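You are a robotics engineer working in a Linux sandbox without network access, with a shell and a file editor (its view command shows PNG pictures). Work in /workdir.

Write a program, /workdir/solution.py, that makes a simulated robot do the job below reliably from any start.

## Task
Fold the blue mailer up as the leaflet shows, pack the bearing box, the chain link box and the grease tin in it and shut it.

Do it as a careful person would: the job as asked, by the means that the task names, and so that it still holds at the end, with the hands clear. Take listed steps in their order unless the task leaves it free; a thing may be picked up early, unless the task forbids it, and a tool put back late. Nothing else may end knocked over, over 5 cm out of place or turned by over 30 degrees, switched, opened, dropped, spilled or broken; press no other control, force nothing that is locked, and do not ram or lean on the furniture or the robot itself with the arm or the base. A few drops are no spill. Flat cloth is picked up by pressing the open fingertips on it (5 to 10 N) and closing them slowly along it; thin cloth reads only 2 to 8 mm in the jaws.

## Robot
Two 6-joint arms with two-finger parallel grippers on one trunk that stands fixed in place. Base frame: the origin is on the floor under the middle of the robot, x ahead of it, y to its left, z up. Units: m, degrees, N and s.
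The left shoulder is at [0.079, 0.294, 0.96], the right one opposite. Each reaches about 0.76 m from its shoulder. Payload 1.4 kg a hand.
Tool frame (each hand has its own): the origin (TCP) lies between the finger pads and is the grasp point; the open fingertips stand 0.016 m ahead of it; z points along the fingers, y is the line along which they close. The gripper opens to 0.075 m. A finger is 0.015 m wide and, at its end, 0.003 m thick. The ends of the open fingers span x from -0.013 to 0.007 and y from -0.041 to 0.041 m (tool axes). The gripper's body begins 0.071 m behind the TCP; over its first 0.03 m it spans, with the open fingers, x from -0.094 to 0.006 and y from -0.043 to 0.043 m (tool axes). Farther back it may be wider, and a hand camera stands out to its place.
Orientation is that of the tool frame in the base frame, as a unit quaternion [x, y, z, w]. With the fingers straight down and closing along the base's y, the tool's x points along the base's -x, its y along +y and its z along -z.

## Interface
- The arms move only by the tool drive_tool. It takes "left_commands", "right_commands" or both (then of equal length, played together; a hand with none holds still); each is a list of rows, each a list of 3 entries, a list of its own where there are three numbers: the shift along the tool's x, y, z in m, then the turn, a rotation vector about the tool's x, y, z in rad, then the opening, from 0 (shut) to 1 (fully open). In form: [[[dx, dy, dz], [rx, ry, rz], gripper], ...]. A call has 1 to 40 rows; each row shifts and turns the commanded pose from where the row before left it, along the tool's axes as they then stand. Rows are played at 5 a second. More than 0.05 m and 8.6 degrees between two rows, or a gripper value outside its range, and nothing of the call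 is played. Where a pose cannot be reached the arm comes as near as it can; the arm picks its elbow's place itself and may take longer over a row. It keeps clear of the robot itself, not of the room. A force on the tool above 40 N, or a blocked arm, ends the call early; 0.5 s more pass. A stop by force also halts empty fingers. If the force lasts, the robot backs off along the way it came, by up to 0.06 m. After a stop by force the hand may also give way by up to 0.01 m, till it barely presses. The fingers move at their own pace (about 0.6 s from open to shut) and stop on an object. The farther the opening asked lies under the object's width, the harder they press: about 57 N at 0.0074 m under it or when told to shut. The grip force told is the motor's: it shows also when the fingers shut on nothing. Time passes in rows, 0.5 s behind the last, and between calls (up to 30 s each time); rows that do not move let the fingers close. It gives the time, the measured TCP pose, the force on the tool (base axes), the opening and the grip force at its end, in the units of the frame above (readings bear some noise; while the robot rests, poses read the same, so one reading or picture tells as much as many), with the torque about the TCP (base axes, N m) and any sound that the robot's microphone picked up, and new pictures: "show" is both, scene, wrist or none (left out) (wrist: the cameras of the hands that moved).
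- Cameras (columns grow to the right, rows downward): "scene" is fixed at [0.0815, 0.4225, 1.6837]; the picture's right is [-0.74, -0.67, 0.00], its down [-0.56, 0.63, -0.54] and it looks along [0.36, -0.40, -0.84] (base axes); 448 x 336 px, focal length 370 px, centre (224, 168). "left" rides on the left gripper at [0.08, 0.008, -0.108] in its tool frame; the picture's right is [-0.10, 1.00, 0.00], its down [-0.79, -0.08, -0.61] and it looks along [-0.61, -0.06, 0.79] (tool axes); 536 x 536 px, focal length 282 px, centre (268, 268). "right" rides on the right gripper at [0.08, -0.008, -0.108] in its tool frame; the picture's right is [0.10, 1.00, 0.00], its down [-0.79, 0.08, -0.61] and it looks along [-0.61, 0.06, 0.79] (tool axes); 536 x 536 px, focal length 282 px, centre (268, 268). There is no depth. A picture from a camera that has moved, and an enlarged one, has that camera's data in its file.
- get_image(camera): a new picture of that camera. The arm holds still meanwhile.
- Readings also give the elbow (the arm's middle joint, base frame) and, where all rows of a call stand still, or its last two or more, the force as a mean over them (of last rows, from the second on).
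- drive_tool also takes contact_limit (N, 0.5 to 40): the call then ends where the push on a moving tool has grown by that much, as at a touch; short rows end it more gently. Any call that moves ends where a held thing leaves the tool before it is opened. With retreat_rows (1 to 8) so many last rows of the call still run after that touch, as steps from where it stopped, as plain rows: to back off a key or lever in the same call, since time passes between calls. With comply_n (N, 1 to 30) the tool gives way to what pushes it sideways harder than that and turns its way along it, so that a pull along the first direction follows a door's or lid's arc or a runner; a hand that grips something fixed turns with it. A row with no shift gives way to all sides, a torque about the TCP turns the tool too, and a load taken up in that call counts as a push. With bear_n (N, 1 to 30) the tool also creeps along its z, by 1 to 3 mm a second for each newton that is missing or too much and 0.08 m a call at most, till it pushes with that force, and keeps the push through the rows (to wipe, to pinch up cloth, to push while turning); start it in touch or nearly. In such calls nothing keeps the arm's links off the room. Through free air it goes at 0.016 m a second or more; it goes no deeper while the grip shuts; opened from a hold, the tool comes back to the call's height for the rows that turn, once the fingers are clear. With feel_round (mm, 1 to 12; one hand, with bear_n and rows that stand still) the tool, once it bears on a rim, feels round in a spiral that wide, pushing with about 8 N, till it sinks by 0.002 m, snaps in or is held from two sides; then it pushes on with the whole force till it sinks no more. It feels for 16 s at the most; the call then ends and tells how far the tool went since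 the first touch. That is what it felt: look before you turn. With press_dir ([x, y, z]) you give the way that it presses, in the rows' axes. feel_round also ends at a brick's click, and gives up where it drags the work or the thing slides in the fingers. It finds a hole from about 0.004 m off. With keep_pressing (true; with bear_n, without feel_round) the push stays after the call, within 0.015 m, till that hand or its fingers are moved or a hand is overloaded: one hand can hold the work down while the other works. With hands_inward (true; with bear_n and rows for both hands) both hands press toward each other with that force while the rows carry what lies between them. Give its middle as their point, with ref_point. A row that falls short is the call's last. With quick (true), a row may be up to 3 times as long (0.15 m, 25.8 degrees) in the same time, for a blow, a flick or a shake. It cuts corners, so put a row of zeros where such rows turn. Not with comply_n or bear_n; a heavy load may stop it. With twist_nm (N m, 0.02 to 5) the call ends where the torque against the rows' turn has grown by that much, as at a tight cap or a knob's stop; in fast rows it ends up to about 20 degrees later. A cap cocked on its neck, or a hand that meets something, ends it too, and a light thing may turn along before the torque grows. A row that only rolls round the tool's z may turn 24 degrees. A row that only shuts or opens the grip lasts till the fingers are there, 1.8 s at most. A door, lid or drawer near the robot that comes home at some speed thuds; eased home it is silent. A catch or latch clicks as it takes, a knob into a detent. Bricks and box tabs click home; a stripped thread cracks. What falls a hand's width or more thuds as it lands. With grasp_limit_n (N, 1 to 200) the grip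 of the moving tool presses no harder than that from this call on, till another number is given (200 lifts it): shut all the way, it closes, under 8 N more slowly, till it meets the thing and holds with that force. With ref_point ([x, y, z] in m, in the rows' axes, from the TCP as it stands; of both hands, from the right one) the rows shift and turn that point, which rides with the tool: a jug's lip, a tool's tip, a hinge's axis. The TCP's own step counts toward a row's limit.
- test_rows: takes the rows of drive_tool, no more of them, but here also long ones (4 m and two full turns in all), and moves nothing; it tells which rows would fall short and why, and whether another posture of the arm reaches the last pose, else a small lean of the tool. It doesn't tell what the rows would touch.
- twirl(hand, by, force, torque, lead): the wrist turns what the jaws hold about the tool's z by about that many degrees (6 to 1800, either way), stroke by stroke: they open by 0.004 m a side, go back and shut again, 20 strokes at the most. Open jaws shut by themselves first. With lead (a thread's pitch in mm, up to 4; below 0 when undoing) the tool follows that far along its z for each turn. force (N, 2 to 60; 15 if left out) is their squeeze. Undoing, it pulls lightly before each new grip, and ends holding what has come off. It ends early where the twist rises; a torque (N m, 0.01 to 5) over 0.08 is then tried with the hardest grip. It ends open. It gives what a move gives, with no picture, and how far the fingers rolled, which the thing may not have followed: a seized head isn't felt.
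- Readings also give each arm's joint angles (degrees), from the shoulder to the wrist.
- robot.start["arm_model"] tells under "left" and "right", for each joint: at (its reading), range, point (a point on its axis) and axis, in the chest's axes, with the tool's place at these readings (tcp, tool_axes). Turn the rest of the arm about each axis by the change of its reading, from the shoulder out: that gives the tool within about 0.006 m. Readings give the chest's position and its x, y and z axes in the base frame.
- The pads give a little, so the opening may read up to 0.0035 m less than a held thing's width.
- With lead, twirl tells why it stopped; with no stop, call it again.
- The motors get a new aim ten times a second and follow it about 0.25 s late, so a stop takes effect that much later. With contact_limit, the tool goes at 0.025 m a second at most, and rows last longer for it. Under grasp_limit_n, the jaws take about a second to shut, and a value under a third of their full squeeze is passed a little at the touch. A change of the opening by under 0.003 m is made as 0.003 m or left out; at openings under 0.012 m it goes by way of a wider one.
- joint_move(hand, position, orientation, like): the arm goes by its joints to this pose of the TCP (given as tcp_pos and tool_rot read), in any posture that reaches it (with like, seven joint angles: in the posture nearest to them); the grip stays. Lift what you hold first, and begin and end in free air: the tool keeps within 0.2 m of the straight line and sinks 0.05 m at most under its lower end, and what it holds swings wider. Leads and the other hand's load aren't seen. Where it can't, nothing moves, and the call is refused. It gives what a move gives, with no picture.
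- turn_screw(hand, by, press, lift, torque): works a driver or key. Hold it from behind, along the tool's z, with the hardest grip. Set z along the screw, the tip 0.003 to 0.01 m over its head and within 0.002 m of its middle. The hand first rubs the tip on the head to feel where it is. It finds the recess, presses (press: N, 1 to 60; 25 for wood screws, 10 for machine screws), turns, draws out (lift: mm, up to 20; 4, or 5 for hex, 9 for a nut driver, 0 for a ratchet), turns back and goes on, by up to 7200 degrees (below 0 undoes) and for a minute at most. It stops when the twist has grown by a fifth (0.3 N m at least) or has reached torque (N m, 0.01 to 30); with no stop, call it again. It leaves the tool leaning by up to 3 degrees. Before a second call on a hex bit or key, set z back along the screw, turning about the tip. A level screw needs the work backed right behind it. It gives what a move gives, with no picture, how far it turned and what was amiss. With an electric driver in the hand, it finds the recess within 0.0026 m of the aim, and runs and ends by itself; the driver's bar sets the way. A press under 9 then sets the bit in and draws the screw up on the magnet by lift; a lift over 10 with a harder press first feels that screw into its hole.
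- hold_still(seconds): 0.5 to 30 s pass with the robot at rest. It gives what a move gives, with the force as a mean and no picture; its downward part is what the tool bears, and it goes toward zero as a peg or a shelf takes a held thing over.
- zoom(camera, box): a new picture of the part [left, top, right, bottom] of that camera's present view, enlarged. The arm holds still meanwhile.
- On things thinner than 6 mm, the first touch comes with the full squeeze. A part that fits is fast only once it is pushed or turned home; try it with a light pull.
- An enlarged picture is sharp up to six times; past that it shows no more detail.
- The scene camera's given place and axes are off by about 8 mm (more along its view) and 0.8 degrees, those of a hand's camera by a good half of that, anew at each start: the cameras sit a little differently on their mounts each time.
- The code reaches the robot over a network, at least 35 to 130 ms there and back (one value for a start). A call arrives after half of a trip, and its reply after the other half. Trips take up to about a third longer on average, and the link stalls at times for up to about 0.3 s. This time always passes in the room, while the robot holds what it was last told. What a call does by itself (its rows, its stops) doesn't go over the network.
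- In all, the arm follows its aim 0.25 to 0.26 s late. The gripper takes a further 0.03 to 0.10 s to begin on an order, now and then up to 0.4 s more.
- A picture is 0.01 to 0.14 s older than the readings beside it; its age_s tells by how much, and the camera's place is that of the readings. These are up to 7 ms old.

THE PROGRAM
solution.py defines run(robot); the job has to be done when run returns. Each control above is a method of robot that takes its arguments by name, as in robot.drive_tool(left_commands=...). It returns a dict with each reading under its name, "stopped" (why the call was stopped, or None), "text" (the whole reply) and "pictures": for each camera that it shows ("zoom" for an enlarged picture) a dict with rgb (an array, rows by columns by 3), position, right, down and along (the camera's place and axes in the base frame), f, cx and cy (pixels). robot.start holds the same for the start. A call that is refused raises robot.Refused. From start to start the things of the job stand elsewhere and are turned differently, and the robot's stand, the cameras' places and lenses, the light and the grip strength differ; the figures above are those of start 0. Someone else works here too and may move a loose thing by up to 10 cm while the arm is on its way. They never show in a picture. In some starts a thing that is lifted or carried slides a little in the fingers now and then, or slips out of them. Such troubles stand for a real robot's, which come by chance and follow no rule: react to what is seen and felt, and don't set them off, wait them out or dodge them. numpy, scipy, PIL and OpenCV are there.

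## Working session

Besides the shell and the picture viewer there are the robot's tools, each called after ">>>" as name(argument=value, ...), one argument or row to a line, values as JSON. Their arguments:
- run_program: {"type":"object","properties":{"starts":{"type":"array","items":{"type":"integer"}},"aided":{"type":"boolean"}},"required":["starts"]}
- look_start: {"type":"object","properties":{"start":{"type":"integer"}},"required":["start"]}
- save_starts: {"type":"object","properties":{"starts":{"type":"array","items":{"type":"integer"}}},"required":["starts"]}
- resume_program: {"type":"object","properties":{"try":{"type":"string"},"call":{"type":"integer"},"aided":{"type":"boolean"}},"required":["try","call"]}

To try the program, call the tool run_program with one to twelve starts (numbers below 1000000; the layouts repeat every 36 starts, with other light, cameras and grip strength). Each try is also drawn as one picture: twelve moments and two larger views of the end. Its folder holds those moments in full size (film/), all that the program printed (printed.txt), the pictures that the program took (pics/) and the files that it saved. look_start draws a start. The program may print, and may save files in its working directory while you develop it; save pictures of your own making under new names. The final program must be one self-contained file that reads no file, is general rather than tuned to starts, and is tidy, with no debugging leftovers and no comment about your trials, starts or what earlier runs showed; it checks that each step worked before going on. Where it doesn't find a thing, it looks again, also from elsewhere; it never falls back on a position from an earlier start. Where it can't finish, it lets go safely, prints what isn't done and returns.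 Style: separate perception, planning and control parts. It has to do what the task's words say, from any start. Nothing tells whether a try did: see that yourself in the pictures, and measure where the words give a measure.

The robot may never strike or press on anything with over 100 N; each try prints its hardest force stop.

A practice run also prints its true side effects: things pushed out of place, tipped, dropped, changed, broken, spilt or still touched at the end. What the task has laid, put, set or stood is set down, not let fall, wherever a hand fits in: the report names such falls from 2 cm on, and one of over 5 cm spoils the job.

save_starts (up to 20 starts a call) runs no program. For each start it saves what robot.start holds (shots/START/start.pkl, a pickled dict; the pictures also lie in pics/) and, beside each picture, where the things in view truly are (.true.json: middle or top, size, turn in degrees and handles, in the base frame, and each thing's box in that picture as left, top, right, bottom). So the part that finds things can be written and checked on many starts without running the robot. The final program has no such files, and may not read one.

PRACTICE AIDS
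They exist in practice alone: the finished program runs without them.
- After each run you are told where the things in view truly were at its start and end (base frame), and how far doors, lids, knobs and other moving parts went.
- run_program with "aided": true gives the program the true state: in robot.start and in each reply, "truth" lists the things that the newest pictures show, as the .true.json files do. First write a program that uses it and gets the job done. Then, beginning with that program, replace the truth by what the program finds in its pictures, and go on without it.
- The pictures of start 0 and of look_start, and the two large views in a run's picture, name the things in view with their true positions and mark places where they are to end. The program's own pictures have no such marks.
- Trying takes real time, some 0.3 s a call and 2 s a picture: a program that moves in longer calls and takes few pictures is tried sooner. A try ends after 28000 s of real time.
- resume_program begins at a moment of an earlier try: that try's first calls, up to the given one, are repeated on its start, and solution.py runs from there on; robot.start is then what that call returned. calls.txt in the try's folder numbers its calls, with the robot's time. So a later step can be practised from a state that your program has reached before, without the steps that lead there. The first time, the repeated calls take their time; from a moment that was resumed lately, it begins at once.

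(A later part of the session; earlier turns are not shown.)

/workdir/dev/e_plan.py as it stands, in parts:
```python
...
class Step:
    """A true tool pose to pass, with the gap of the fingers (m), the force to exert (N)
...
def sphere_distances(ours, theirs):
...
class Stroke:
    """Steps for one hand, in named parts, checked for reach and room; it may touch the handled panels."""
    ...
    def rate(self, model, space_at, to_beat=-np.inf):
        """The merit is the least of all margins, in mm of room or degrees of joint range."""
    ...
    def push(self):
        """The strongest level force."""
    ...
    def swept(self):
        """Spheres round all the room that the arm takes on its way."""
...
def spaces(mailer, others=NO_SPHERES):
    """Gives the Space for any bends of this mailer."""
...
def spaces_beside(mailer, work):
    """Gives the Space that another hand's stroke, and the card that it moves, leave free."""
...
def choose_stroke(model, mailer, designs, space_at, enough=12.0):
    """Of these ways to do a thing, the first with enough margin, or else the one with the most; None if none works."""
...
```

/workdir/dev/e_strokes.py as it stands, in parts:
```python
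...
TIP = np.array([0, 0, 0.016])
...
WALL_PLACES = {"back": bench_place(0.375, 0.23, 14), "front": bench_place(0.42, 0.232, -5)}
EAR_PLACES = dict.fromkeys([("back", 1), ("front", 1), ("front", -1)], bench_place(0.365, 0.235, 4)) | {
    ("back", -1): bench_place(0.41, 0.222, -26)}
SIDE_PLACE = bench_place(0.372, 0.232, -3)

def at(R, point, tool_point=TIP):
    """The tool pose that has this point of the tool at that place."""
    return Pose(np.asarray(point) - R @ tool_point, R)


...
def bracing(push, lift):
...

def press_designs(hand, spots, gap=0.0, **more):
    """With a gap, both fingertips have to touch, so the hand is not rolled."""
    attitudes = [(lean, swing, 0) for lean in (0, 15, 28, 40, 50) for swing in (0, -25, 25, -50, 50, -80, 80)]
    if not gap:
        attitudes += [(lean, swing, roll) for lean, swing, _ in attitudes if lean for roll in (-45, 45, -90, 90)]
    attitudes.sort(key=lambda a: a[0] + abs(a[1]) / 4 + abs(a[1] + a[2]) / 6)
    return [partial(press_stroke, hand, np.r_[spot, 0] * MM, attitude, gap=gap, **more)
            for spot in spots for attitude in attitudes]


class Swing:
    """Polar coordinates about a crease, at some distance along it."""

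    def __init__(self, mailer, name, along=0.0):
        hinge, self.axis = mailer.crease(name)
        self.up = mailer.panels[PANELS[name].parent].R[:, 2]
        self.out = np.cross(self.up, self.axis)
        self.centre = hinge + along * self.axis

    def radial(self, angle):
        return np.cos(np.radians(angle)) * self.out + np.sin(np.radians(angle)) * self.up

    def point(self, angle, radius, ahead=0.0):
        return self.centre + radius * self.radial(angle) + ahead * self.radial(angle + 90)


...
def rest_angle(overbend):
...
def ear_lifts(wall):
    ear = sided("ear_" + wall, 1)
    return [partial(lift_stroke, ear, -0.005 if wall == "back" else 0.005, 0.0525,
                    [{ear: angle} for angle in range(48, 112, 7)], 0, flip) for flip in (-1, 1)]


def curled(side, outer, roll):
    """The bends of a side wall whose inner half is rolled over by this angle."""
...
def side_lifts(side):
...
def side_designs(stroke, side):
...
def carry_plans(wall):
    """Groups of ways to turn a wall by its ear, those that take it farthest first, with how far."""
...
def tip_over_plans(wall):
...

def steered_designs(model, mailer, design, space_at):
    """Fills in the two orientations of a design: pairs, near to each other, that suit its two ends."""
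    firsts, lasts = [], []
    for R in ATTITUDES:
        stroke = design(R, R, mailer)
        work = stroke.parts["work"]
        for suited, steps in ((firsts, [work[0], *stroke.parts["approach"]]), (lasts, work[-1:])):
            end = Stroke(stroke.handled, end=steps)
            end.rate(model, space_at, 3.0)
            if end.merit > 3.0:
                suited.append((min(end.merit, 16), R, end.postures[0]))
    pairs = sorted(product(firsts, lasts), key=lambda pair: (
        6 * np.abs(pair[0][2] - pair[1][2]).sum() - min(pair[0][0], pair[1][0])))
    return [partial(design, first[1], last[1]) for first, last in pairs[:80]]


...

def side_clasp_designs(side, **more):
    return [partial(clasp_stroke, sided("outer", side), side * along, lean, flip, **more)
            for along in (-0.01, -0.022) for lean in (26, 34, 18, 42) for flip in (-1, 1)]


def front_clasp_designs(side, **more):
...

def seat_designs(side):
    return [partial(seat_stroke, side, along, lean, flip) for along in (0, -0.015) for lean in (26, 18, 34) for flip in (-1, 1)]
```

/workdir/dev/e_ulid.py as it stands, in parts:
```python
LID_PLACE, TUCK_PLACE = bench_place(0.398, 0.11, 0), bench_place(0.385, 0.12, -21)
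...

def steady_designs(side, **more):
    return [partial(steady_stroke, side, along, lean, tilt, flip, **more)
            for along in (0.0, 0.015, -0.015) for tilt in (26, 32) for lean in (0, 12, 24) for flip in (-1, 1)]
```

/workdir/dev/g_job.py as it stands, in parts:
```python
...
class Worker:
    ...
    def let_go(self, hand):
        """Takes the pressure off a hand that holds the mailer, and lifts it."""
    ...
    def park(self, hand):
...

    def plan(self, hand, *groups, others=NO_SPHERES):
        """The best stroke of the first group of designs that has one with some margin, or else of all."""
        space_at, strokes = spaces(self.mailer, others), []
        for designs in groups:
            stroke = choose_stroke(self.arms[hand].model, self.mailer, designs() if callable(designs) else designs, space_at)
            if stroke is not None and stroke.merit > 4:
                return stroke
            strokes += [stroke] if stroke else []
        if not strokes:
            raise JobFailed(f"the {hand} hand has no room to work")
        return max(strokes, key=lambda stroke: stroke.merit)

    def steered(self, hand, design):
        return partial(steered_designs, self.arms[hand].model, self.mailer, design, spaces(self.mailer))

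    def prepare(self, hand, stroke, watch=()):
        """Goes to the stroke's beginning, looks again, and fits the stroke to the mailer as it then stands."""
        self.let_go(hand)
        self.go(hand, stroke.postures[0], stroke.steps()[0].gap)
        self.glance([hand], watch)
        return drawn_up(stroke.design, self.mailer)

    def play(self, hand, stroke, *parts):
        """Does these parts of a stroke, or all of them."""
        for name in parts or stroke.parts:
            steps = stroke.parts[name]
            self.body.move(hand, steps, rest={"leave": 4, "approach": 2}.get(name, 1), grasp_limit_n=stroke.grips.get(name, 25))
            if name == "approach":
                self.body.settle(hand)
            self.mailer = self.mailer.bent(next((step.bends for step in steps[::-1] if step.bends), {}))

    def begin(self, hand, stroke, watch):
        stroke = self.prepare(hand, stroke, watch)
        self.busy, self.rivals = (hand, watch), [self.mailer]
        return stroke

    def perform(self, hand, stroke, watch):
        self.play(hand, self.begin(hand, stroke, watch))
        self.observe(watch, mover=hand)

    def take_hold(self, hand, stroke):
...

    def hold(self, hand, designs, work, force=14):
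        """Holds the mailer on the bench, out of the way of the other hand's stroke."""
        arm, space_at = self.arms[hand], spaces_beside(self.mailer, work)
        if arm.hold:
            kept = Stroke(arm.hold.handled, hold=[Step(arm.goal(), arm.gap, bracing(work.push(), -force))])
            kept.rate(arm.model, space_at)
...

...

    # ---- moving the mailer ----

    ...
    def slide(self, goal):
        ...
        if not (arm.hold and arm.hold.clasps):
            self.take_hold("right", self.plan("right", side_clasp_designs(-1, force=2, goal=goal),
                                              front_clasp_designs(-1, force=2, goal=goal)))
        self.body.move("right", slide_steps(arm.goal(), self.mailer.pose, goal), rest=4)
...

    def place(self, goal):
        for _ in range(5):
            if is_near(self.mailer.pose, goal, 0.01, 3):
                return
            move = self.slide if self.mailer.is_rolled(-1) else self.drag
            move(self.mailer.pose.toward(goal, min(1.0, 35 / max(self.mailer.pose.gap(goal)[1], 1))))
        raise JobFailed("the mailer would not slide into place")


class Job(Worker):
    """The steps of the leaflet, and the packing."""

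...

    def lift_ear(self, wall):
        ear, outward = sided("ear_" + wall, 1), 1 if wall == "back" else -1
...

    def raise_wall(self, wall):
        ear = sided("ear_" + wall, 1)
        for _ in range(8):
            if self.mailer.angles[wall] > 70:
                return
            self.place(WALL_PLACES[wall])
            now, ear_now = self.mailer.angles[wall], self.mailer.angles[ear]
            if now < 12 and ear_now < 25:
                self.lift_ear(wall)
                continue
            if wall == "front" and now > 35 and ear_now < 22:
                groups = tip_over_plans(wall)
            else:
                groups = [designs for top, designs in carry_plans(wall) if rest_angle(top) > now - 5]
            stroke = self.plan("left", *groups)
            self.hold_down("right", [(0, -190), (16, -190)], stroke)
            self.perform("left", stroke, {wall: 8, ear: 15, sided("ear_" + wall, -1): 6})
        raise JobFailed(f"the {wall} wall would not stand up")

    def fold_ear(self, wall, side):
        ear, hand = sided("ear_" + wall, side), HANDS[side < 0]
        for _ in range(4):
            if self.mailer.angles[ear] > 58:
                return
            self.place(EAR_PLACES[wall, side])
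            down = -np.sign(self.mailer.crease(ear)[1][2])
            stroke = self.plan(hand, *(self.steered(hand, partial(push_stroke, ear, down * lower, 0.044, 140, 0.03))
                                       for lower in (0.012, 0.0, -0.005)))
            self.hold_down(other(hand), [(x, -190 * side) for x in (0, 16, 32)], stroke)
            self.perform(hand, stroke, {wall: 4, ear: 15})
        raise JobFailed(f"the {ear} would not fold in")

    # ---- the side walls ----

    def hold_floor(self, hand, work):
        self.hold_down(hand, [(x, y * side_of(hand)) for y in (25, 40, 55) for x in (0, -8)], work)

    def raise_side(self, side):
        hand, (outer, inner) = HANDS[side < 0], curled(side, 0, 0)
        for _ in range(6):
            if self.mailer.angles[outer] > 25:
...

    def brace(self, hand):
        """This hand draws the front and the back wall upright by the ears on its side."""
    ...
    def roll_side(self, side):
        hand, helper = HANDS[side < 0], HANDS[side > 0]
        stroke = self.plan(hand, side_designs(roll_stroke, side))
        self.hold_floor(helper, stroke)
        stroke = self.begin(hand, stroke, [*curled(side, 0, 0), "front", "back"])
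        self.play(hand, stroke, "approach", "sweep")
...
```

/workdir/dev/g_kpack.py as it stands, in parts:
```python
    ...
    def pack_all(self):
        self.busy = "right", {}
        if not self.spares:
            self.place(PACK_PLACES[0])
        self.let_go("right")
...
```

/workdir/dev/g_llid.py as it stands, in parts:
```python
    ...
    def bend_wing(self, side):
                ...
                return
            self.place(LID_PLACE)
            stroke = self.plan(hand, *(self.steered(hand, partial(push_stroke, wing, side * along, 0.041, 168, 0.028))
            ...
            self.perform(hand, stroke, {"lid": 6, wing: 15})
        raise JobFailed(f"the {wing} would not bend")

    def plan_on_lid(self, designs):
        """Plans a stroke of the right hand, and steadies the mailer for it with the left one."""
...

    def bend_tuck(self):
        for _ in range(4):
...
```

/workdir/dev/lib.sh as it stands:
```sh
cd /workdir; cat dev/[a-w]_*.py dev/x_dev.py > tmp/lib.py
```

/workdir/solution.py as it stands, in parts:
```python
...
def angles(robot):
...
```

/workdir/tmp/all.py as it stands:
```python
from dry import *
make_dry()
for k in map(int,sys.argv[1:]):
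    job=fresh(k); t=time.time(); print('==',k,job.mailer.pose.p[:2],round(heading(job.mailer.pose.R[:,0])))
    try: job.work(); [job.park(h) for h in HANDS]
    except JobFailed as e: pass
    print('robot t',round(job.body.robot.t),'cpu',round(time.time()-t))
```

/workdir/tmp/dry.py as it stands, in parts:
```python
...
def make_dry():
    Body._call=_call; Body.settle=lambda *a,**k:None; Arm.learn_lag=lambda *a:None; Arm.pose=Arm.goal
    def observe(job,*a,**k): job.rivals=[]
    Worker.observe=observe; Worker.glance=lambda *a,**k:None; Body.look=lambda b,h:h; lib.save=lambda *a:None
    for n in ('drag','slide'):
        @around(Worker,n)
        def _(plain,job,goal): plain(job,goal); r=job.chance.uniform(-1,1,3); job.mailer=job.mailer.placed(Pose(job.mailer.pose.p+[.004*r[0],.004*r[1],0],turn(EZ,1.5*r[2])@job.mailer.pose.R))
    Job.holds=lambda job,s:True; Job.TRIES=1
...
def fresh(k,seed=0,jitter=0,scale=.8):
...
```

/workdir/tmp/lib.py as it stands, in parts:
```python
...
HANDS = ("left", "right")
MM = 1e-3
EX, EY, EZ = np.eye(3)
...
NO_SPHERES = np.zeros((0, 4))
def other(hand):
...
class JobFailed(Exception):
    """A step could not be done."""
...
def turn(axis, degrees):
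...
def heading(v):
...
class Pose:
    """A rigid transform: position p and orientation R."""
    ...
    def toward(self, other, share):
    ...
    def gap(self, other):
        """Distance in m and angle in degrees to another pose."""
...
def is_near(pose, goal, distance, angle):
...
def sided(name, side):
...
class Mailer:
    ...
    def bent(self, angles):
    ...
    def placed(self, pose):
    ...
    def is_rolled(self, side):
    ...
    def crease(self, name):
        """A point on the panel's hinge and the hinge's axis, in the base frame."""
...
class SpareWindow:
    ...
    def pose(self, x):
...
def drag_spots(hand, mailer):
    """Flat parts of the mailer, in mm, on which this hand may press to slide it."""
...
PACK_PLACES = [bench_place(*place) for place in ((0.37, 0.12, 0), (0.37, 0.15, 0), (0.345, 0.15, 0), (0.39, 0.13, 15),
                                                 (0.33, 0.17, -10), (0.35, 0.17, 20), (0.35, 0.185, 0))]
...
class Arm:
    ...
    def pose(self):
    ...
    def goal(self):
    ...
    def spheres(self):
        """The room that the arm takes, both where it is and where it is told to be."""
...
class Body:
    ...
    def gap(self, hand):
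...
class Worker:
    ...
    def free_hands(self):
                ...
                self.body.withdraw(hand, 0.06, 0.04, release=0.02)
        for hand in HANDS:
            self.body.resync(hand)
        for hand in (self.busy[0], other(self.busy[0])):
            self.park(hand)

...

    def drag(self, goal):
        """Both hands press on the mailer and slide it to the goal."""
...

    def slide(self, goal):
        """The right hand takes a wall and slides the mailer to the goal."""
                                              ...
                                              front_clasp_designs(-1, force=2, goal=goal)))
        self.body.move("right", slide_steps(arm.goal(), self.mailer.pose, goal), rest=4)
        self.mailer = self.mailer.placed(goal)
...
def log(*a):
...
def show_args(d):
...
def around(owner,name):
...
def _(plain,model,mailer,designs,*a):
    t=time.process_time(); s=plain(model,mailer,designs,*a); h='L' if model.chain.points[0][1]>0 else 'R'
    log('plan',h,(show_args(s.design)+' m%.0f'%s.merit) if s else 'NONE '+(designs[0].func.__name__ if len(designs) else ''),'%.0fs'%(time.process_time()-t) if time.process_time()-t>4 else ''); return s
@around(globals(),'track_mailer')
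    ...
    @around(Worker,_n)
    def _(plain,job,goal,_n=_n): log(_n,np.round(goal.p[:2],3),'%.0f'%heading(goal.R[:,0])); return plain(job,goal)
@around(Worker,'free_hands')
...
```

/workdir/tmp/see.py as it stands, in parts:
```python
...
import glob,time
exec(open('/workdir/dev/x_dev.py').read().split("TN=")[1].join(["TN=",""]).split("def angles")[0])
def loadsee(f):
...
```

```bash
cd /workdir && for r in 063 064 065 066; do echo "== $r"; grep -v '^   *>' runs/${r}_start0/log.txt | grep -v 'err\|settle' | cut -c1-150|head -48; done | head -110
```

```text
== 063
      #306 back=81 efL=74 front=80 M=[0.382, 0.232, 0.741] -3.0 t0
  see#308 [0.375 0.228] -3.3 s0.97/333 front=80 back=80 ebL=72 efL=74 outerR=23 innerR=19 ['inner_right']
  see#310 [0.374 0.227] -3.2 s0.97/511 front=80 back=80 ebL=70 efL=73 outerR=25 innerR=19 ['inner_right']
  see#312 [0.374 0.227] -3.2 s0.95/707 front=80 back=80 ebL=70 efL=73 outerR=25 innerR=19 ['inner_right']
plan left lift_stroke inner_left 0.0 0.061 10 -1 m17
hold right (array([ 0.   , -0.025,  0.   ]), (40, -50, 0)) 12.7
  see#315 [0.373 0.229] -3.8 s0.89/213 innerR=20(5) 
  see#320 [0.374 0.229] -3.4 s0.95/119 
      #324 innerL=23 topL=62
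      #325 innerL=9 topL=29
  see#327 [0.373 0.227] -3.9 s0.90/191 ebL=70 outerL=1 innerL=19(9) innerR=20(5) 
CHECKPOINT s327 327 t 799.2
plan left raise_side_stroke 1 -0.01 26 -1 m44
hold right (array([ 0.  , -0.04,  0.  ]), (28, -25, 0)) 14.1
  see#330 [0.376 0.229] -3.8 s0.94/211 innerL=19(9) innerR=20(5) 
  see#334 [0.377 0.226] -2.9 s0.93/184 innerL=19(9) innerR=20(5) 
      #336 back=72 ebL=88 efL=88 front=74 innerL=16 outerL=87 topL=53
      #337 efL=73 innerL=9 outerL=42 topL=30
  see#339 [0.375 0.226] -3.3 s0.92/450 ebL=70 outerL=41 innerL=20(9) 
CHECKPOINT s339 339 t 831.1
plan right roll_stroke -1 -0.01 26 -1 m15
hold left (array([0.   , 0.055, 0.   ]), (40, -50, 0)) 6.5
      #341 ebL=70
  see#343 [0.375 0.225] -3.4 s0.80/174 innerL=20(9) 
      #345 front=71
  see#347 [0.376 0.23 ] -3.6 s0.93/293 innerL=20(9) innerR=17(5) 
      #350 ebR=103 efR=103 innerR=22 outerR=92 topR=61
CHECKPOINT r350 350 t 870.2
  see#353 [0.374 0.227] -3.3 s0.83/349 front=71 back=71 ebL=70 efL=74 innerL=22(9) ebR=92(104) efR=92(104) innerR=43(22) ['ear_back_left']
plan left brace_stroke 1 0.038 24 1 m15
  see#355 [0.373 0.227] -3.3 s0.89/234 innerL=19(9) ebR=92(104) efR=92(104) outerR=96(92) innerR=41(22) 
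      #358 ebL=79 ebR=90 efL=83 efR=90 outerL=37 topR=69
  see#360 [0.375 0.227] -3.5 s0.85/360 front=88 back=82 ebL=88(79) efL=90(83) innerL=20(9) ebR=92(90) efR=92(90) outerR=96(90) innerR=43(21) ['ear_bac
  see#363 [0.375 0.226] -3.7 s0.89/356 front=91 back=84 ebL=87(82) efL=90(85) innerL=20(9) ebR=92(90) efR=92(90) innerR=45(21) ['ear_back_left', 'ear_
      #364 ebL=83 efL=86
  see#366 [0.375 0.226] -3.8 s0.89/353 front=92 back=85 ebL=86(83) efL=90(86) innerL=20(9) ebR=92(90) efR=92(90) innerR=46(21) ['ear_front_left', 'flo
CHECKPOINT r366 366 t 889.3
      #367 innerR=54 topR=99
      #368 innerR=76 topR=88
CHECKPOINT r371 371 t 904.9
      #372 ebR=84 innerR=47 outerR=57 topR=57
      #373 ebL=72 ebR=80 efL=73 efR=80
  see#375 [0.374 0.226] -3.5 s0.73/419 front=80 back=79 ebL=82(72) efL=90(73) innerL=19(9) ebR=92(80) efR=93(80) outerR=58(56) innerR=52(47) 
      #376 back=80 front=80
  see#377 [0.374 0.226] -3.6 s0.80/628 front=80 back=79 efL=90(73) innerL=19(9) efR=92(80) outerR=58 innerR=52(47) 
CHECKPOINT r377 377 t 924.2
== 064
      #367 innerR=49 topR=98 M=[0.382, 0.231, 0.741] -3.0 t0
      #368 innerR=111 topR=69
      #370 innerR=100 topR=80
   SOUND 370 click, click
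CHECKPOINT r371 371 t 905.9
  see#375 [0.371 0.225] -3.3 s0.91/339 front=91 back=87 innerL=19(9) ebR=92(90) efR=92(90) outerR=92(90) innerR=77(98) ['inner_right']
  see#377 [0.371 0.226] -3.3 s0.86/416 front=91 back=87 innerL=19(9) ebR=92(90) efR=92(90) outerR=92(90) innerR=72(98) ['inner_right']
  see#379 [0.371 0.226] -3.4 s0.86/476 front=91 back=87 innerL=19(9) ebR=92(90) outerR=92(90) innerR=79(98) ['inner_right']
CHECKPOINT r379 379 t 933.7
== 065
  see#381 [0.37  0.225] -3.5 s0.86/271 ebL=80 efL=85 innerL=19(9) 
CHECKPOINT t1 381 t 933.8
plan left roll_stroke 1 -0.01 26 -1 m15
hold right (-0.01, 26) 13.7
      #382 M=[0.38, 0.231, 0.741] -3.0 t0
  see#383 [0.371 0.229] -3.1 s0.84/152 innerL=19(9) 
  see#387 [0.374 0.228] -2.5 s0.92/226 innerL=19(9) 
      #389 ebL=90 efL=90 innerL=19 outerL=90 topL=78
      #390 innerL=48 topL=99
      #391 innerL=108 topL=72
      #393 innerL=100 topL=81
   SOUND 393 click, click
  see#397 [0.372 0.227] -2.6 s0.90/239 
CHECKPOINT t2 397 t 981.5
      #399 M=[0.377, 0.131, 0.743] 0.0 t2
  see#401 [0.37  0.127] -0.1 s0.93/196 
      #402 M=[0.376, 0.131, 0.741] 1.0 t0
CHECKPOINT t3 403 t 994.8
== 066
      #404 M=[0.376, 0.131, 0.741] 1.0 t0
  spares#405 ch 0.67 [ 0.471 -0.15 ] d[-2. 12.] 1 be 0.70 [ 0.51  -0.083] d[-1. 16.] -5 gr 0.61 [ 0.424 -0.23 ] d[-12.  -6.] 0
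plan chain link box (180, 24, 0, 0) m16 () [0.37   0.1273 0.743 ]
  spares#408 ch 0.86 [ 0.462 -0.165] d[-11.  -3.] -1
  spares#411 ch 0.94 [ 0.472 -0.151] d[-1. 11.] -0 be 0.85 [ 0.512 -0.08 ] d[ 1. 19.] 4 gr -
plan chain link box (180, 24, 0, 0) m16 () [0.37   0.1273 0.743 ]
  spares#414 ch 0.86 [ 0.462 -0.165] d[-11.  -3.] -1
  spares#417 ch 0.95 [ 0.461 -0.166] d[-12.  -4.] -1 be 0.69 [ 0.51  -0.081] d[-1. 18.] 3 gr -
plan chain link box (0, 24, 0, 0) m16 () [0.37   0.1273 0.743 ]
  spares#420 ch 0.85 [ 0.462 -0.166] d[-11.  -4.] -1
      #423 M=[0.378, 0.139, 0.742] 4.0 t1
  see#425 [0.371 0.135] 2.5 s0.95/359 
      #431 M=[0.383, 0.139, 0.741] 4.0 t0
chain link box (array([10., -1.,  8.]), 4.0, 0)
CHECKPOINT p0 431 t 1065.6
  spares#433 ch - be 0.67 [ 0.512 -0.08 ] d[ 1. 19.] 4 gr -
plan bearing box (180, 28, 4, 83) m4 () [0.3709 0.1352 0.743 ]
  spares#436 be 0.89 [ 0.5   -0.101] d[-11.  -2.] -1
  spares#439 ch - be 0.69 [ 0.513 -0.08 ] d[ 2. 19.] 1 gr -
plan bearing box (180, 28, 4, 83) m4 () [0.3709 0.1352 0.743 ]
  spares#442 be 0.88 [ 0.5   -0.101] d[-11.  -2.] 0
  spares#445 ch - be 0.69 [ 0.512 -0.081] d[ 1. 18.] 1 gr -
plan bearing box (180, 28, 4, 83) m4 () [0.3709 0.1352 0.743 ]
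  spares#448 be 0.88 [ 0.5   -0.101] d[-11.  -2.] -0
  spares#451 ch - be 0.69 [ 0.513 -0.081] d[ 2. 18.] 1 gr -
plan bearing box (270, 28, 4, 83) m4 () [0.3709 0.1352 0.743 ]
  spares#454 be 0.63 [ 0.518 -0.069] d[ 7. 30.] 1
  spares#457 ch - be 0.69 [ 0.511 -0.08 ] d[-0. 19.] 2 gr -
plan bearing box (270, 28, 4, 83) m4 () [0.3709 0.1352 0.743 ]
  spares#460 be 0.63 [ 0.518 -0.07 ] d[ 7. 29.] -0
  spares#464 ch - be 0.70 [ 0.503 -0.105] d[-10.  -3.] -0 gr -
plan bearing box (90, 28, 4, 83) m4 () [0.3709 0.1352 0.743 ]
  spares#467 be -
```

```bash
cd /workdir && for r in 054 058; do echo "== $r"; grep '^      #\|^snap\|^plan' runs/${r}_start0/log.txt | cut -c1-130|head -22; done; head -c 900 dev/old/e29.py;  head -c 700 dev/old/e30.py
```

```text
== 054
      #306 back=81 efL=74 front=80 M=[0.382, 0.232, 0.741] -3.0 t0
plan left brace_stroke 1 0.034 18 -1 m21
snap s316approach #317 M=[0.382, 0.232] -3 back=81 ebL=70 efL=74 efR=69 front=80 outerL=1 tip [  2.2 103.9  64.8] err [1 1 0] F [2
snap s318press #319 M=[0.382, 0.232] -3 back=80 ebL=70 efL=75 efR=69 front=82 outerL=1 tip [  0.6 101.8  57.1] err [ 0  1 -2] F [ 
plan right roll_stroke -1 -0.01 26 -1 m17
snap s322approach #323 M=[0.382, 0.231] -3 ebL=71 ebR=74 efL=76 efR=69 innerR=5 outerL=1 outerR=26 topR=29 tip [  -1.6 -199.9   50
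      #324 ebR=91 efL=77 efR=90 innerR=9 outerR=90 topR=45
snap s324sweep #325 M=[0.382, 0.231] -3 ebL=72 ebR=91 efL=77 efR=90 innerR=9 outerL=1 outerR=90 topR=45 tip [  3.5 -78.4  74.1] er
      #326 back=91 ebL=121 efL=130 front=91
snap s326work #327 M=[0.382, 0.232] -3 back=91 ebL=122 efL=132 efR=90 front=90 innerR=9 outerR=90 topR=44 tip [-6.1 70.7 50. ] err
      #328 ebL=107 efL=119 front=81 innerR=17 topR=70 M=[0.38, 0.234, 0.741] -1.0 t0
snap s328work #329 M=[0.38, 0.234] -1 ebL=107 efL=119 efR=92 front=81 innerR=17 outerR=90 topR=70 wingR=-1 tip [ -3.3 -75.8  58.6]
      #330 efL=115 efR=93 innerR=72 topR=85
snap s330work2 #331 M=[0.379, 0.233] -1 ebL=105 efL=113 efR=92 front=83 innerR=74 outerR=90 topR=86 wingR=-1 tip [ -1.9 -83.4  37.
      #332 back=86 ebL=104 efL=111 efR=90 innerR=90 topR=78
snap s332pinch #333 M=[0.379, 0.232] 0 back=86 ebL=104 efL=111 efR=90 front=83 innerR=90 outerR=90 topR=78 wingR=-1 tip [  0.8 -86
== 058
      #354 M=[0.385, 0.239, 0.741] -1.0 t0
      #357 efL=134
      #359 ebL=85 efL=79 M=[0.39, 0.224, 0.741] 2.0 t0
@guarded
def run(robot):
    job=load('059_start0/e',robot)
    s=job.plan('right',[partial(seat_stroke,-1,0,l,f) for l in (15,26,32) for f in (-1,1)])
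    s=job.prepare('right',s,[])
    job.play('right',s,'approach')
    snap(job,'right','a')
    p=s.parts['work'][0].pose
    for f in (0,4,8,12,16,20,25,30):
        job.body.move('right',[Step(p,force=-f*EZ,speed=.02)]*2,rest=2)
        state(job,f,'front','back','outer_right','top_right','inner_right'); log(err(job.body,'right'))
    snap(job,'right','b')
    job.let_go('right')
    state(job,'end','front','back','outer_right','top_right','inner_right')
    snap(job,'right','c')
    save('f',job)
@guarded
def run(robot):
    job=load('051_start0/d4',robot)
    job.let_go('left')
    job.mailer=job.mailer.bent(dict(front=77,back=77,ear_front_left=72,ear_back_left=72,outer_right=36))
    job.observe(dict(front=5,back=5,outer_right=8,inner_right=4,ear_front_left=5,ear_back_left=5),mover='left')
    side=-1
    s=job.first_feasible('right',[side_designs(roll_stroke,side)])
    job.hold_down('left',[(x,-y*side) for y in (25,40,55) for x in (0,-8)],14,s)
    s=job.prepare('right',s,curled(side,0,0))
    save('g',job)
    for part in s.parts:
        job.play('right',s,part)
        state(job,part,'front','back','outer_right','top_right','inner_right','ear_front_right','ear_back_right')
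   
```

```bash
cd /workdir && python3 - <<'EOF'
import re
def sub(p,a,b,n=1):
    s=open(p).read(); assert s.count(a)>=1,(p,a); open(p,'w').write(s.replace(a,b) if n==0 else s.replace(a,b,n))
def between(p,a,b,new):
    s=open(p).read(); i=s.index(a); j=s.index(b,i); open(p,'w').write(s[:i]+new+s[j:])
P='dev/e_plan.py'
s=open(P).read().rstrip()+'''


def choose_from_groups(model, mailer, groups, space_at):
    """The best stroke of the first group that has one with some margin, or else of all; None if none works.

    A group is a list of designs, or a function that makes one."""
    strokes = []
    for group in groups:
        stroke = choose_stroke(model, mailer, group(model, mailer, space_at) if callable(group) else group, space_at)
        if stroke and stroke.merit > 4:
            return stroke
        strokes += [stroke] if stroke else []
    return max(strokes, key=lambda stroke: stroke.merit, default=None)


'''
open(P,'w').write(s)
P='dev/e_strokes.py'
sub(P,'def steered_designs(model, mailer, design, space_at):','def steered_designs(design, model, mailer, space_at):')
sub(P,'''def at(R, point, tool_point=TIP):''','''def places_around(place):
    changes = [(0, 0, 0), (1, 0, 0), (-1, 0, 0), (0, 1, 0), (0, -1, 0), (0, 0, 1), (0, 0, -1), *product((1, -1), repeat=3)]
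    return [Pose(place.p + [0.015 * x, 0.015 * y, 0], turn(EZ, 7 * yaw) @ place.R) for x, y, yaw in changes]


def at(R, point, tool_point=TIP):''')
between(P,'def press_designs(','class Swing','''def press_designs(hand, spots, gap=0.0, **more):
    """With a gap, both fingertips have to touch, so the hand is not rolled."""
    attitudes = [(lean, swing, 0) for lean in (0, 15, 28, 40, 50) for swing in (0, -25, 25, -50, 50, -80, 80)]
    if not gap:
        attitudes += [(lean, swing, roll) for lean, swing, _ in attitudes if lean for roll in (-45, 45, -90, 90)]
    attitudes.sort(key=lambda a: a[0] + abs(a[1]) / 4 + abs(a[1] + a[2]) / 6)
    return [partial(press_stroke, hand, np.r_[spot, 0] * MM, attitude, gap=gap, **more)
            for spot in spots for attitude in attitudes]


def press_holds(hand, spots):
    """Ways to hold the mailer down by one of these spots: open fingers resist turning better than shut ones."""
    return lambda push: [press_designs(hand, spots, gap, force=14, push=push) for gap in (0.06, 0.0)]


''')
P='dev/g_job.py'
between(P,'    def plan(self, hand, *groups','    def prepare(','''    def plan(self, hand, *groups, others=NO_SPHERES):
        stroke = choose_from_groups(self.arms[hand].model, self.mailer, groups, spaces(self.mailer, others))
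        if stroke is None:
            raise JobFailed(f"the {hand} hand has no room to work")
        return stroke

    def plan_pair(self, mailer, hand, groups, holds):
        """A stroke of this hand and a hold of the other one that keeps out of its way, or None."""
        work, helper = choose_from_groups(self.arms[hand].model, mailer, groups, spaces(mailer)), self.arms[other(hand)]
        if work is None:
            return None
        space_at = spaces_beside(mailer, work)
        if helper.hold and mailer is self.mailer:
            kept = Stroke(helper.hold.handled, brace=[Step(helper.goal(), helper.gap, bracing(work.push(), -14))])
            kept.rate(helper.model, space_at)
            if kept.merit > 5:
                return work, kept
        hold = choose_from_groups(helper.model, mailer, holds(work.push()), space_at)
        return hold and (work, hold)

    def set_up(self, place, hand, groups, holds):
        """Plans a stroke, has the other hand hold the mailer for it, and returns it.

        If the mailer does not stand well for that, it is first slid to the place, or to a better one near by."""
        for moves in range(4):
            options = [self.mailer] * is_near(self.mailer.pose, place, 0.035, 12)
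            options += [self.mailer.placed(pose) for pose in places_around(place)
                        if not is_near(self.mailer.pose, pose, 0.006, 2)]
            best = -np.inf, None, None
            for mailer in options:
                if pair := self.plan_pair(mailer, hand, groups, holds):
                    merit = min(stroke.merit for stroke in pair) + (4 + 2 * moves) * (mailer is self.mailer)
                    best = max(best, (merit, mailer, pair), key=lambda option: option[0])
                    if merit > 9:
                        break
            _, mailer, pair = best
            if mailer is self.mailer:
                self.hold(other(hand), pair[1])
                return pair[0]
            if mailer:
                self.place(mailer.pose)
        raise JobFailed(f"the {hand} hand has no room to work")

''')
between(P,'    def hold(self, hand, designs','    # ---- moving the mailer','''    def hold(self, hand, stroke):
        if "press" not in stroke.parts:
            return self.body.move(hand, [Step(self.arms[hand].goal(), force=-14 * EZ)])
        self.let_go(hand)
        if sphere_distances(stroke.swept(), self.arms[other(hand)].spheres()).min() < 0.03:
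            self.park(other(hand))
        self.take_hold(hand, stroke)

''')
sub(P,'''            if mailer:
                self.place(mailer.pose)
''','''            if mailer is None:
                break
            self.place(mailer.pose)
''')
between(P,'    def place(self, goal):','class Job(Worker)','''    def place(self, goal):
        for _ in range(5):
            move = self.slide if self.mailer.is_rolled(-1) else self.drag
            move(self.mailer.pose.toward(goal, min(1.0, 35 / max(self.mailer.pose.gap(goal)[1], 1))))
            if is_near(self.mailer.pose, goal, 0.01, 3):
                return
        raise JobFailed("the mailer would not slide into place")


''')
between(P,'    def lift_ear(','    def brace(self','''    def raise_wall(self, wall):
        """The wall's left ear is lifted off the bench, and the wall is turned up by it."""
        ear, outward = sided("ear_" + wall, 1), 1 if wall == "back" else -1
        for _ in range(8):
            now, ear_now = self.mailer.angles[wall], self.mailer.angles[ear]
            if now > 70:
                return
            spots, watch = [(0, -190), (16, -190)], {wall: 8, ear: 15, sided("ear_" + wall, -1): 6}
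            if now < 12 and ear_now < 25:
                groups, spots, watch = [ear_lifts(wall)], [(x, -185) for x in (16 * outward, 0, 16)], {ear: 15}
            elif wall == "front" and now > 35 and ear_now < 22:
                groups = tip_over_plans(wall)
            else:
                groups = [designs for top, designs in carry_plans(wall) if rest_angle(top) > now - 5]
            self.perform("left", self.set_up(WALL_PLACES[wall], "left", groups, press_holds("right", spots)), watch)
        raise JobFailed(f"the {wall} wall would not stand up")

    def fold_ear(self, wall, side):
        ear, hand = sided("ear_" + wall, side), HANDS[side < 0]
        for _ in range(4):
            if self.mailer.angles[ear] > 58:
                return
            down = -np.sign(self.mailer.crease(ear)[1][2])
            groups = [partial(steered_designs, partial(push_stroke, ear, down * lower, 0.044, 140, 0.03))
                      for lower in (0.012, 0.0, -0.005)]
            holds = press_holds(other(hand), [(x, -190 * side) for x in (0, 16, 32)])
            self.perform(hand, self.set_up(EAR_PLACES[wall, side], hand, groups, holds), {wall: 4, ear: 15})
        raise JobFailed(f"the {ear} would not fold in")

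    # ---- the side walls ----

    def set_up_side(self, side, designs):
        """The other hand holds the mailer by its own side wall once that is finished, and till then by the floor."""
        if self.mailer.is_rolled(-side):
            holds = partial(side_clasps, -side, force=14)
        else:
            holds = press_holds(HANDS[side > 0], [(x, -y * side) for y in (25, 40, 55) for x in (0, -8)])
        return self.set_up(SIDE_PLACE, HANDS[side < 0], [designs], holds)

    def raise_side(self, side):
        outer, inner = curled(side, 0, 0)
        for _ in range(6):
            if self.mailer.angles[outer] > 25:
                return
            designs = side_designs(raise_side_stroke, side) if self.mailer.angles[inner] > 10 else side_lifts(side)
            self.perform(HANDS[side < 0], self.set_up_side(side, designs), {outer: 10, inner: 10, sided("ear_back", side): 8})
        raise JobFailed(f"the {outer} wall would not rise")

''')
sub(P,'''        stroke = self.plan(hand, side_designs(roll_stroke, side))
        self.hold_floor(helper, stroke)
''','''        stroke = self.set_up_side(side, side_designs(roll_stroke, side))
''')
sub(P,'''self.plan("right", side_clasp_designs(-1, force=2, goal=goal),
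                                              front_clasp_designs(-1, force=2, goal=goal)))''','''self.plan("right", *side_clasps(-1, force=2, goal=goal), *front_clasps(-1, force=2, goal=goal)))''')
P='dev/e_strokes.py'
between(P,'def side_clasp_designs','def seat_designs','''def side_clasps(side, push=None, **more):
    return [[partial(clasp_stroke, sided("outer", side), side * along, lean, flip, push=push, **more)
             for along in (-0.01, -0.022) for lean in (26, 34, 18, 42) for flip in (-1, 1)]]


def front_clasps(side, push=None, **more):
    return [[partial(clasp_stroke, "front", side * along, -side * lean, flip, push=push, **more)
             for along in (0.035, 0.05) for lean in (15, 25, 5, 35) for flip in (-1, 1)]]


''')
P='dev/e_ulid.py'
between(P,'def steady_designs',' for flip in (-1, 1)]','''def steady_holds(push):
    return [[partial(steady_stroke, 1, along, lean, tilt, flip, force=16, push=push)
             for along in (0.0, 0.015, -0.015) for tilt in (26, 32) for lean in (0, 12, 24)''')
s=open(P).read().rstrip()+']\n\n\n'; open(P,'w').write(s)
P='dev/g_llid.py'
between(P,'            self.place(LID_PLACE)','        raise JobFailed(f"the {wing}','''            groups = [partial(steered_designs, partial(push_stroke, wing, side * along, 0.041, 168, 0.028))
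                      for along in (0.005, 0.015)]
            stroke = self.set_up(LID_PLACE, hand, groups, partial(front_clasps, -side, force=12))
            self.perform(hand, stroke, {"lid": 6, wing: 15})
''')
between(P,'    def plan_on_lid','    def bend_tuck','''    def set_up_lid(self, designs):
        return self.set_up(TUCK_PLACE, "right", [designs], steady_holds)

''')
sub(P,'plan_on_lid','set_up_lid',0)
P='dev/g_kpack.py'
sub(P,'''        if not self.spares:
            self.place''','''        if not self.spares and not is_near(self.mailer.pose, PACK_PLACES[0], 0.01, 3):
            self.place''')
EOF
rm -rf tmp/st; sh dev/lib.sh; cd tmp; (timeout 560 python3 all.py 0 1 2 > a1.txt 2>&1 &  timeout 560 python3 all.py 3 4 5 > a2.txt 2>&1; wait); grep -h -B3 -A1 'FAIL\|Error' a1.txt a2.txt | cut -c1-170; grep -h '==\|robot t\|BODY' a1.txt a2.txt;  sed -n '/s09/,/robot t/p' a2.txt | sed '/robot t/q' | cut -c1-120
```

```text
plan L press left [0  0.19 0 ] (0, 0, 0) m21 
drag [0.395 0.207] -32
plan R NONE press_stroke 
FAIL the right hand has no room to work ['place', 'drag', 'plan']
robot t 390 cpu 154
--
plan L press left [0  0.19 0 ] (0, 0, 0) m22 
drag [0.395 0.207] -32
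plan R NONE press_stroke 
FAIL the right hand has no room to work ['place', 'drag', 'plan']
robot t 374 cpu 159
--
plan L press left [0  0.19 0 ] (0, 0, 0) m24 
drag [0.395 0.207] -32
plan R NONE press_stroke 
FAIL the right hand has no room to work ['place', 'drag', 'plan']
robot t 361 cpu 153
== 0 [0.488 0.246] 5
robot t 987 cpu 315
== 1 [0.384 0.147] 26
robot t 923 cpu 194
== 2 [0.441 0.263] 21
== 3 [0.465 0.179] 19
robot t 390 cpu 154
== 4 [0.403 0.069] 25
robot t 374 cpu 159
== 5 [0.345 0.087] 7
robot t 361 cpu 153
```

```bash
cd /workdir/tmp; sed -n '/s06/,/robot t/p' a2.txt | sed '/robot t/q' | cut -c1-110 | awk '!s[$0]++' | head -30;  sed -n '/s09/,/robot t/p' a1.txt | sed '/robot t/q' | cut -c1-120
```

```text
STAGE s06 fold in the right back ear #118 t390
plan R NONE push_stroke 
plan R push ear_back_right 0.0 0.044 140 0.03 z[-0.4 0.7 -0.6] z[-0.1 0.8 -0.6] m7 
plan L press left [0  0.19 0 ] (0, 0, 0) m21 
plan L press left [0  0.19 0 ] (0, 0, 0) m17 
plan L press left [0  0.19 0 ] (0, 0, 0) m25 
plan L press left [0  0.19 0 ] (0, 0, 0) m20 
plan L press left [0  0.19 0 ] (0, 0, 0) m22 
plan R push ear_back_right 0.012 0.044 140 0.03 z[ 0.1 0.8 -0.6] z[ 0.1 0.8 -0.6] m5 
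plan L press left [0  0.19 0 ] (0, 0, 0) m26 
plan L press left [0  0.19 0 ] (0, 0, 0) m15 
plan R push ear_back_right 0.012 0.044 140 0.03 z[ 0.1 0.8 -0.6] z[ 0.1 0.8 -0.6] m4 
plan L press left [0  0.19 0 ] (15, 0, 0) m29 
plan R push ear_back_right 0.012 0.044 140 0.03 z[ 0  0.5 -0.9] z[ 0.6 0.3 -0.7] m5 
plan L press left [0  0.19 0 ] (0, 0, 0) m23 
plan R push ear_back_right 0.012 0.044 140 0.03 z[ 0.1 0.8 -0.6] z[ 0.1 0.8 -0.6] m3 
plan R push ear_back_right 0.0 0.044 140 0.03 z[ 0.1 0.8 -0.6] z[ 0.4 0.7 -0.6] m6 
plan L press left [0  0.19 0 ] (0, 0, 0) m28 
plan R push ear_back_right 0.0 0.044 140 0.03 z[ 0.1 0.8 -0.6] z[ 0.4 0.7 -0.6] m5 
drag [0.395 0.207] -32
plan R NONE press_stroke 
FAIL the right hand has no room to work ['place', 'drag', 'plan']
robot t 390 cpu 154
STAGE s09 roll in the right side wall #167 t563
plan R roll -1 -0.01 26 -1 m3 
plan L NONE press_stroke 
plan L press left [0  0.025 0  ] (40, -50, 45) m6 11s
plan R roll -1 -0.018 20 -1 m10 
plan L press left [-0.008 0.055 0  ] (50, -25, 0) m0 
plan L press left [-0.008 0.04  0  ] (28, -25, 45) m7 11s
plan R roll -1 -0.01 26 -1 m12 
plan L NONE press_stroke 
plan L press left [-0.008 0.04  0  ] (28, -25, 45) m7 11s
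plan R roll -1 -0.01 20 -1 m5 
plan L NONE press_stroke 
plan L press left [-0.008 0.04  0  ] (28, -25, 45) m7 11s
plan R roll -1 -0.01 20 -1 m12 
plan L NONE press_stroke 
plan L press left [-0.008 0.04  0  ] (28, -25, 45) m8 11s
plan R roll -1 -0.01 26 -1 m14 
plan L NONE press_stroke 
plan L press left [-0.008 0.04  0  ] (28, -25, 45) m8 11s
plan R roll -1 -0.018 20 -1 m4 
plan L NONE press_stroke 
plan L press left [-0.008 0.055 0  ] (40, -80, 0) m5 11s
plan R roll -1 -0.01 32 -1 m15 
plan L NONE press_stroke 
plan L press left [-0.008 0.04  0  ] (28, -25, 45) m9 11s
drag [0.387 0.247] 4
plan R press right [ 0  -0.185 0  ] (15, 0, -45) m16 
plan L press left [0  0.185 0  ] (0, 25, 0) m14 
plan R roll -1 -0.01 32 -1 m12 
plan L NONE press_stroke 
plan L press left [-0.008 0.04  0  ] (28, -25, 45) m8 10s
plan L brace 1 0.034 24 1 m8 
STAGE s10 roll in the left side wall #194 t651
plan L roll 1 -0.01 26 -1 m13 
plan R clasp outer_right 0.01 34 -1 m12 
STAGE s11 pack the spares #206 t692
slide [0.37 0.12] -0
plan R pack chain link box 0 31 0 0 m23 
plan R pack bearing box 0 24 4 83 m12 
plan R pack grease tin 0 17 4 83 m9 
STAGE s12 bend the lid's right wing #240 t829
plan R push wing_right -0.005 0.041 168 0.028 z[ 0.1 0.8 -0.6] z[ 0.5 0.5 -0.7] m22 
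plan L clasp front 0.05 -35 1 m18 
STAGE s13 bend the lid's left wing #248 t868
plan L push wing_left 0.005 0.041 168 0.028 z[-0 -0.7 -0.7] z[ 0.1 -0.8 -0.6] m12 
plan R clasp front -0.035 15 -1 m35 
STAGE s14 bend the tuck flap #257 t904
plan R tuck_bend 0.0 36 -1 112 28 m25 
plan L steady 1 0.0 0 26 -1 m15 
slide [0.385 0.12 ] -21
plan R tuck_bend 0.0 36 -1 112 28 m24 
plan L steady 1 0.0 0 26 -1 m15 
STAGE s15 shut the lid #270 t946
plan R tuck_in -0.01 40 -1 m29 
robot t 987 cpu 315
```

```bash
cd /workdir && cat > tmp/ed.py <<'EOF'
def sub(p,a,b,n=1):
    p='/workdir/dev/'+p+'.py'; s=open(p).read(); assert s.count(a)>=1,(p,a); open(p,'w').write(s.replace(a,b) if n==0 else s.replace(a,b,n))
def between(p,a,b,new):
    p='/workdir/dev/'+p+'.py'; s=open(p).read(); i=s.index(a); j=s.index(b,i) if b else len(s); open(p,'w').write(s[:i]+new+s[j:])
EOF
cd tmp; python3 - <<'EOF'
from ed import *
between('g_job','            for mailer in options:','            _, mailer, pair = best','''            for mailer in options:
                stays = mailer is self.mailer
                if (stays or self.plan_move(mailer, mailer.pose)) and (pair := self.plan_pair(mailer, hand, groups, holds)):
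                    merit = min(stroke.merit for stroke in pair) + (3 + moves) * stays
                    best = max(best, (merit, mailer, pair), key=lambda option: option[0])
                    if merit > 6:
                        break
''')
between('g_job','    def drag(self, goal):','        for hand in HANDS:\n            self.let_go(hand)\n        for hand, stroke in strokes.items():\n            self.go','''    def plan_move(self, mailer, goal):
        """The strokes that slide the mailer to the goal, or None: the right hand's on a wall
        once one is finished, and till then both hands' on flat card."""
        if mailer.is_rolled(-1):
            groups = {"right": side_clasps(-1, force=2, goal=goal) + front_clasps(-1, force=2, goal=goal)}
        else:
            groups = {hand: [press_designs(hand, drag_spots(hand, mailer), force=8, goal=goal)] for hand in HANDS[::-1]}
        strokes, taken = {}, NO_SPHERES
        for hand in groups:
            strokes[hand] = choose_from_groups(self.arms[hand].model, mailer, groups[hand], spaces(mailer, taken))
            if strokes[hand] is None:
                return None
            taken = strokes[hand].spheres[0]
        return strokes

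    def drag(self, strokes, goal):
        """Both hands press on the mailer and slide it to the goal."""
''')
between('g_job','    def slide(self, goal):','        self.body.move("right", slide_steps','''    def slide(self, strokes, goal):
        """The right hand takes a wall and slides the mailer to the goal."""
        arm = self.arms["right"]
        self.park("left")
        if not (arm.hold and arm.hold.clasps and arm.hold.handled == strokes["right"].handled):
            self.take_hold("right", strokes["right"])
''')
between('g_job','    def place(self, goal):','class Job(Worker)','''    def place(self, goal):
        """Slides the mailer to the goal, in several pulls where one will not do."""
        for _ in range(7):
            most = min(1.0, 35 / max(self.mailer.pose.gap(goal)[1], 1))
            for share in (1, 0.6, 0.3):
                stop = self.mailer.pose.toward(goal, most * share)
                if strokes := self.plan_move(self.mailer, stop):
                    break
            else:
                raise JobFailed("the hands cannot reach the mailer to slide it")
            (self.slide if self.mailer.is_rolled(-1) else self.drag)(strokes, stop)
            if is_near(self.mailer.pose, goal, 0.01, 3):
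                return
        raise JobFailed("the mailer would not slide into place")


''')
sub('x_dev',"def _(plain,job,goal,_n=_n): log(_n,np.round(goal.p[:2],3),'%.0f'%heading(goal.R[:,0])); return plain(job,goal)","def _(plain,job,strokes,goal,_n=_n): log(_n,np.round(goal.p[:2],3),'%.0f'%heading(goal.R[:,0]),*[show_args(s.design)+' m%.0f'%s.merit for s in strokes.values()]); return plain(job,strokes,goal)\n@around(Worker,'plan_move')\ndef _(plain,*a):\n    QUIET.append(1)\n    try: return plain(*a)\n    finally: QUIET.pop()\nQUIET=[]")
sub('x_dev',"    log('plan',h,","    if not QUIET or not s: log('plan',h,")
s=open('dry.py').read()
s=s.replace("def _(plain,job,goal): plain(job,goal);","def _(plain,job,strokes,goal): plain(job,strokes,goal);")
s=s.replace("    def observe(job,*a,**k): job.rivals=[]","""    def observe(job,*a,**k):
        job.rivals=[]; A=job.mailer.angles; r=job.chance.uniform
        b={n:r(77,82) for n in ('front','back') if A[n]>85 and not job.arms['left'].force[1] and not job.locked and A['outer_right']<80}
        b|={n:r(38,44) for n in ('outer_left','outer_right') if A[n]==46}|{n:r(16,20) for n in ('inner_left','inner_right') if 21<A[n]<30}
        job.mailer=job.mailer.bent(b)""")
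open('dry.py','w').write(s)
EOF
cd ..; sh dev/lib.sh; cd tmp; cat > drags.py <<'EOF'
from dry import *
make_dry(); lib.log=lambda *a: print(*a) if a[0] in('FAIL',) else L.append(a)
for k in range(int(sys.argv[1]),36,2):
    L=[]; job=fresh(k); p=job.mailer.pose
    try: job.place(WALL_PLACES['back']); ok=''
    except JobFailed: ok='FAILED at %s'%job.mailer.pose.p[:2]
    print(k,p.p[:2],round(heading(p.R[:,0])),sum(a[0]=='drag' for a in L),[a[1:2] for a in L if a[0]=='plan'][:3] or '',ok)
EOF
(python3 drags.py 0 > a1.txt 2>&1 & python3 drags.py 1 > a2.txt 2>&1; wait); cat a1.txt a2.txt | grep -v ' 1  $' | cut -c1-150
```

```text
FAIL the hands cannot reach the mailer to slide it ['<module>', 'place']
0 [0.488 0.246] 5 0  FAILED at [0.488 0.246]
FAIL the hands cannot reach the mailer to slide it ['<module>', 'place']
2 [0.441 0.263] 21 0  FAILED at [0.441 0.263]
FAIL the hands cannot reach the mailer to slide it ['<module>', 'place']
4 [0.403 0.069] 25 0  FAILED at [0.403 0.069]
FAIL the hands cannot reach the mailer to slide it ['<module>', 'place']
6 [0.473 0.274] 28 0  FAILED at [0.473 0.274]
FAIL the hands cannot reach the mailer to slide it ['<module>', 'place']
8 [0.409 0.237] 14 0  FAILED at [0.409 0.237]
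FAIL the hands cannot reach the mailer to slide it ['<module>', 'place']
10 [0.481 0.265] 18 0  FAILED at [0.481 0.265]
FAIL the hands cannot reach the mailer to slide it ['<module>', 'place']
12 [0.412 0.268] -20 0  FAILED at [0.412 0.268]
FAIL the hands cannot reach the mailer to slide it ['<module>', 'place']
14 [0.395 0.088] -6 0  FAILED at [0.395 0.088]
FAIL the hands cannot reach the mailer to slide it ['<module>', 'place']
16 [0.449 0.155] 4 0  FAILED at [0.449 0.155]
FAIL the hands cannot reach the mailer to slide it ['<module>', 'place']
18 [0.422 0.224] -33 0  FAILED at [0.422 0.224]
FAIL the hands cannot reach the mailer to slide it ['<module>', 'place']
20 [0.495 0.094] 24 0  FAILED at [0.495 0.094]
FAIL the hands cannot reach the mailer to slide it ['<module>', 'place']
22 [0.364 0.139] 3 0  FAILED at [0.364 0.139]
FAIL the hands cannot reach the mailer to slide it ['<module>', 'place']
24 [0.378 0.203] -31 0  FAILED at [0.378 0.203]
FAIL the hands cannot reach the mailer to slide it ['<module>', 'place']
26 [0.395 0.21 ] -13 0  FAILED at [0.395 0.21 ]
FAIL the hands cannot reach the mailer to slide it ['<module>', 'place']
28 [0.485 0.222] -17 0  FAILED at [0.485 0.222]
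FAIL the hands cannot reach the mailer to slide it ['<module>', 'place']
30 [0.404 0.174] -4 0  FAILED at [0.404 0.174]
FAIL the hands cannot reach the mailer to slide it ['<module>', 'place']
32 [0.458 0.088] -13 0  FAILED at [0.458 0.088]
FAIL the hands cannot reach the mailer to slide it ['<module>', 'place']
34 [0.401 0.174] -11 0  FAILED at [0.401 0.174]
FAIL the hands cannot reach the mailer to slide it ['<module>', 'place']
1 [0.384 0.147] 26 0  FAILED at [0.384 0.147]
FAIL the hands cannot reach the mailer to slide it ['<module>', 'place']
3 [0.465 0.179] 19 0  FAILED at [0.465 0.179]
FAIL the hands cannot reach the mailer to slide it ['<module>', 'place']
5 [0.345 0.087] 7 0  FAILED at [0.345 0.087]
FAIL the hands cannot reach the mailer to slide it ['<module>', 'place']
7 [0.441 0.249] 6 0  FAILED at [0.441 0.249]
FAIL the hands cannot reach the mailer to slide it ['<module>', 'place']
9 [0.46  0.157] 14 0  FAILED at [0.46  0.157]
FAIL the hands cannot reach the mailer to slide it ['<module>', 'place']
11 [0.444 0.207] -14 0  FAILED at [0.444 0.207]
FAIL the hands cannot reach the mailer to slide it ['<module>', 'place']
13 [0.456 0.28 ] -20 0  FAILED at [0.456 0.28 ]
FAIL the hands cannot reach the mailer to slide it ['<module>', 'place']
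15 [0.479 0.129] 19 0  FAILED at [0.479 0.129]
FAIL the hands cannot reach the mailer to slide it ['<module>', 'place']
17 [0.39  0.183] -7 0  FAILED at [0.39  0.183]
FAIL the hands cannot reach the mailer to slide it ['<module>', 'place']
19 [0.333 0.105] -14 0  FAILED at [0.333 0.105]
FAIL the hands cannot reach the mailer to slide it ['<module>', 'place']
21 [0.303 0.277] -33 0 [('R',)] FAILED at [0.303 0.277]
FAIL the hands cannot reach the mailer to slide it ['<module>', 'place']
23 [0.478 0.273] -2 0  FAILED at [0.478 0.273]
FAIL the hands cannot reach the mailer to slide it ['<module>', 'place']
25 [0.427 0.276] 38 0  FAILED at [0.427 0.276]
FAIL the hands cannot reach the mailer to slide it ['<module>', 'place']
27 [0.453 0.166] -17 0  FAILED at [0.453 0.166]
FAIL the hands cannot reach the mailer to slide it ['<module>', 'place']
29 [0.475 0.181] 4 0  FAILED at [0.475 0.181]
FAIL the hands cannot reach the mailer to slide it ['<module>', 'place']
31 [0.421 0.239] 15 0  FAILED at [0.421 0.239]
FAIL the hands cannot reach the mailer to slide it ['<module>', 'place']
33 [0.35  0.132] 7 0  FAILED at [0.35  0.132]
FAIL the hands cannot reach the mailer to slide it ['<module>', 'place']
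35 [0.461 0.076] -4 0  FAILED at [0.461 0.076]
```

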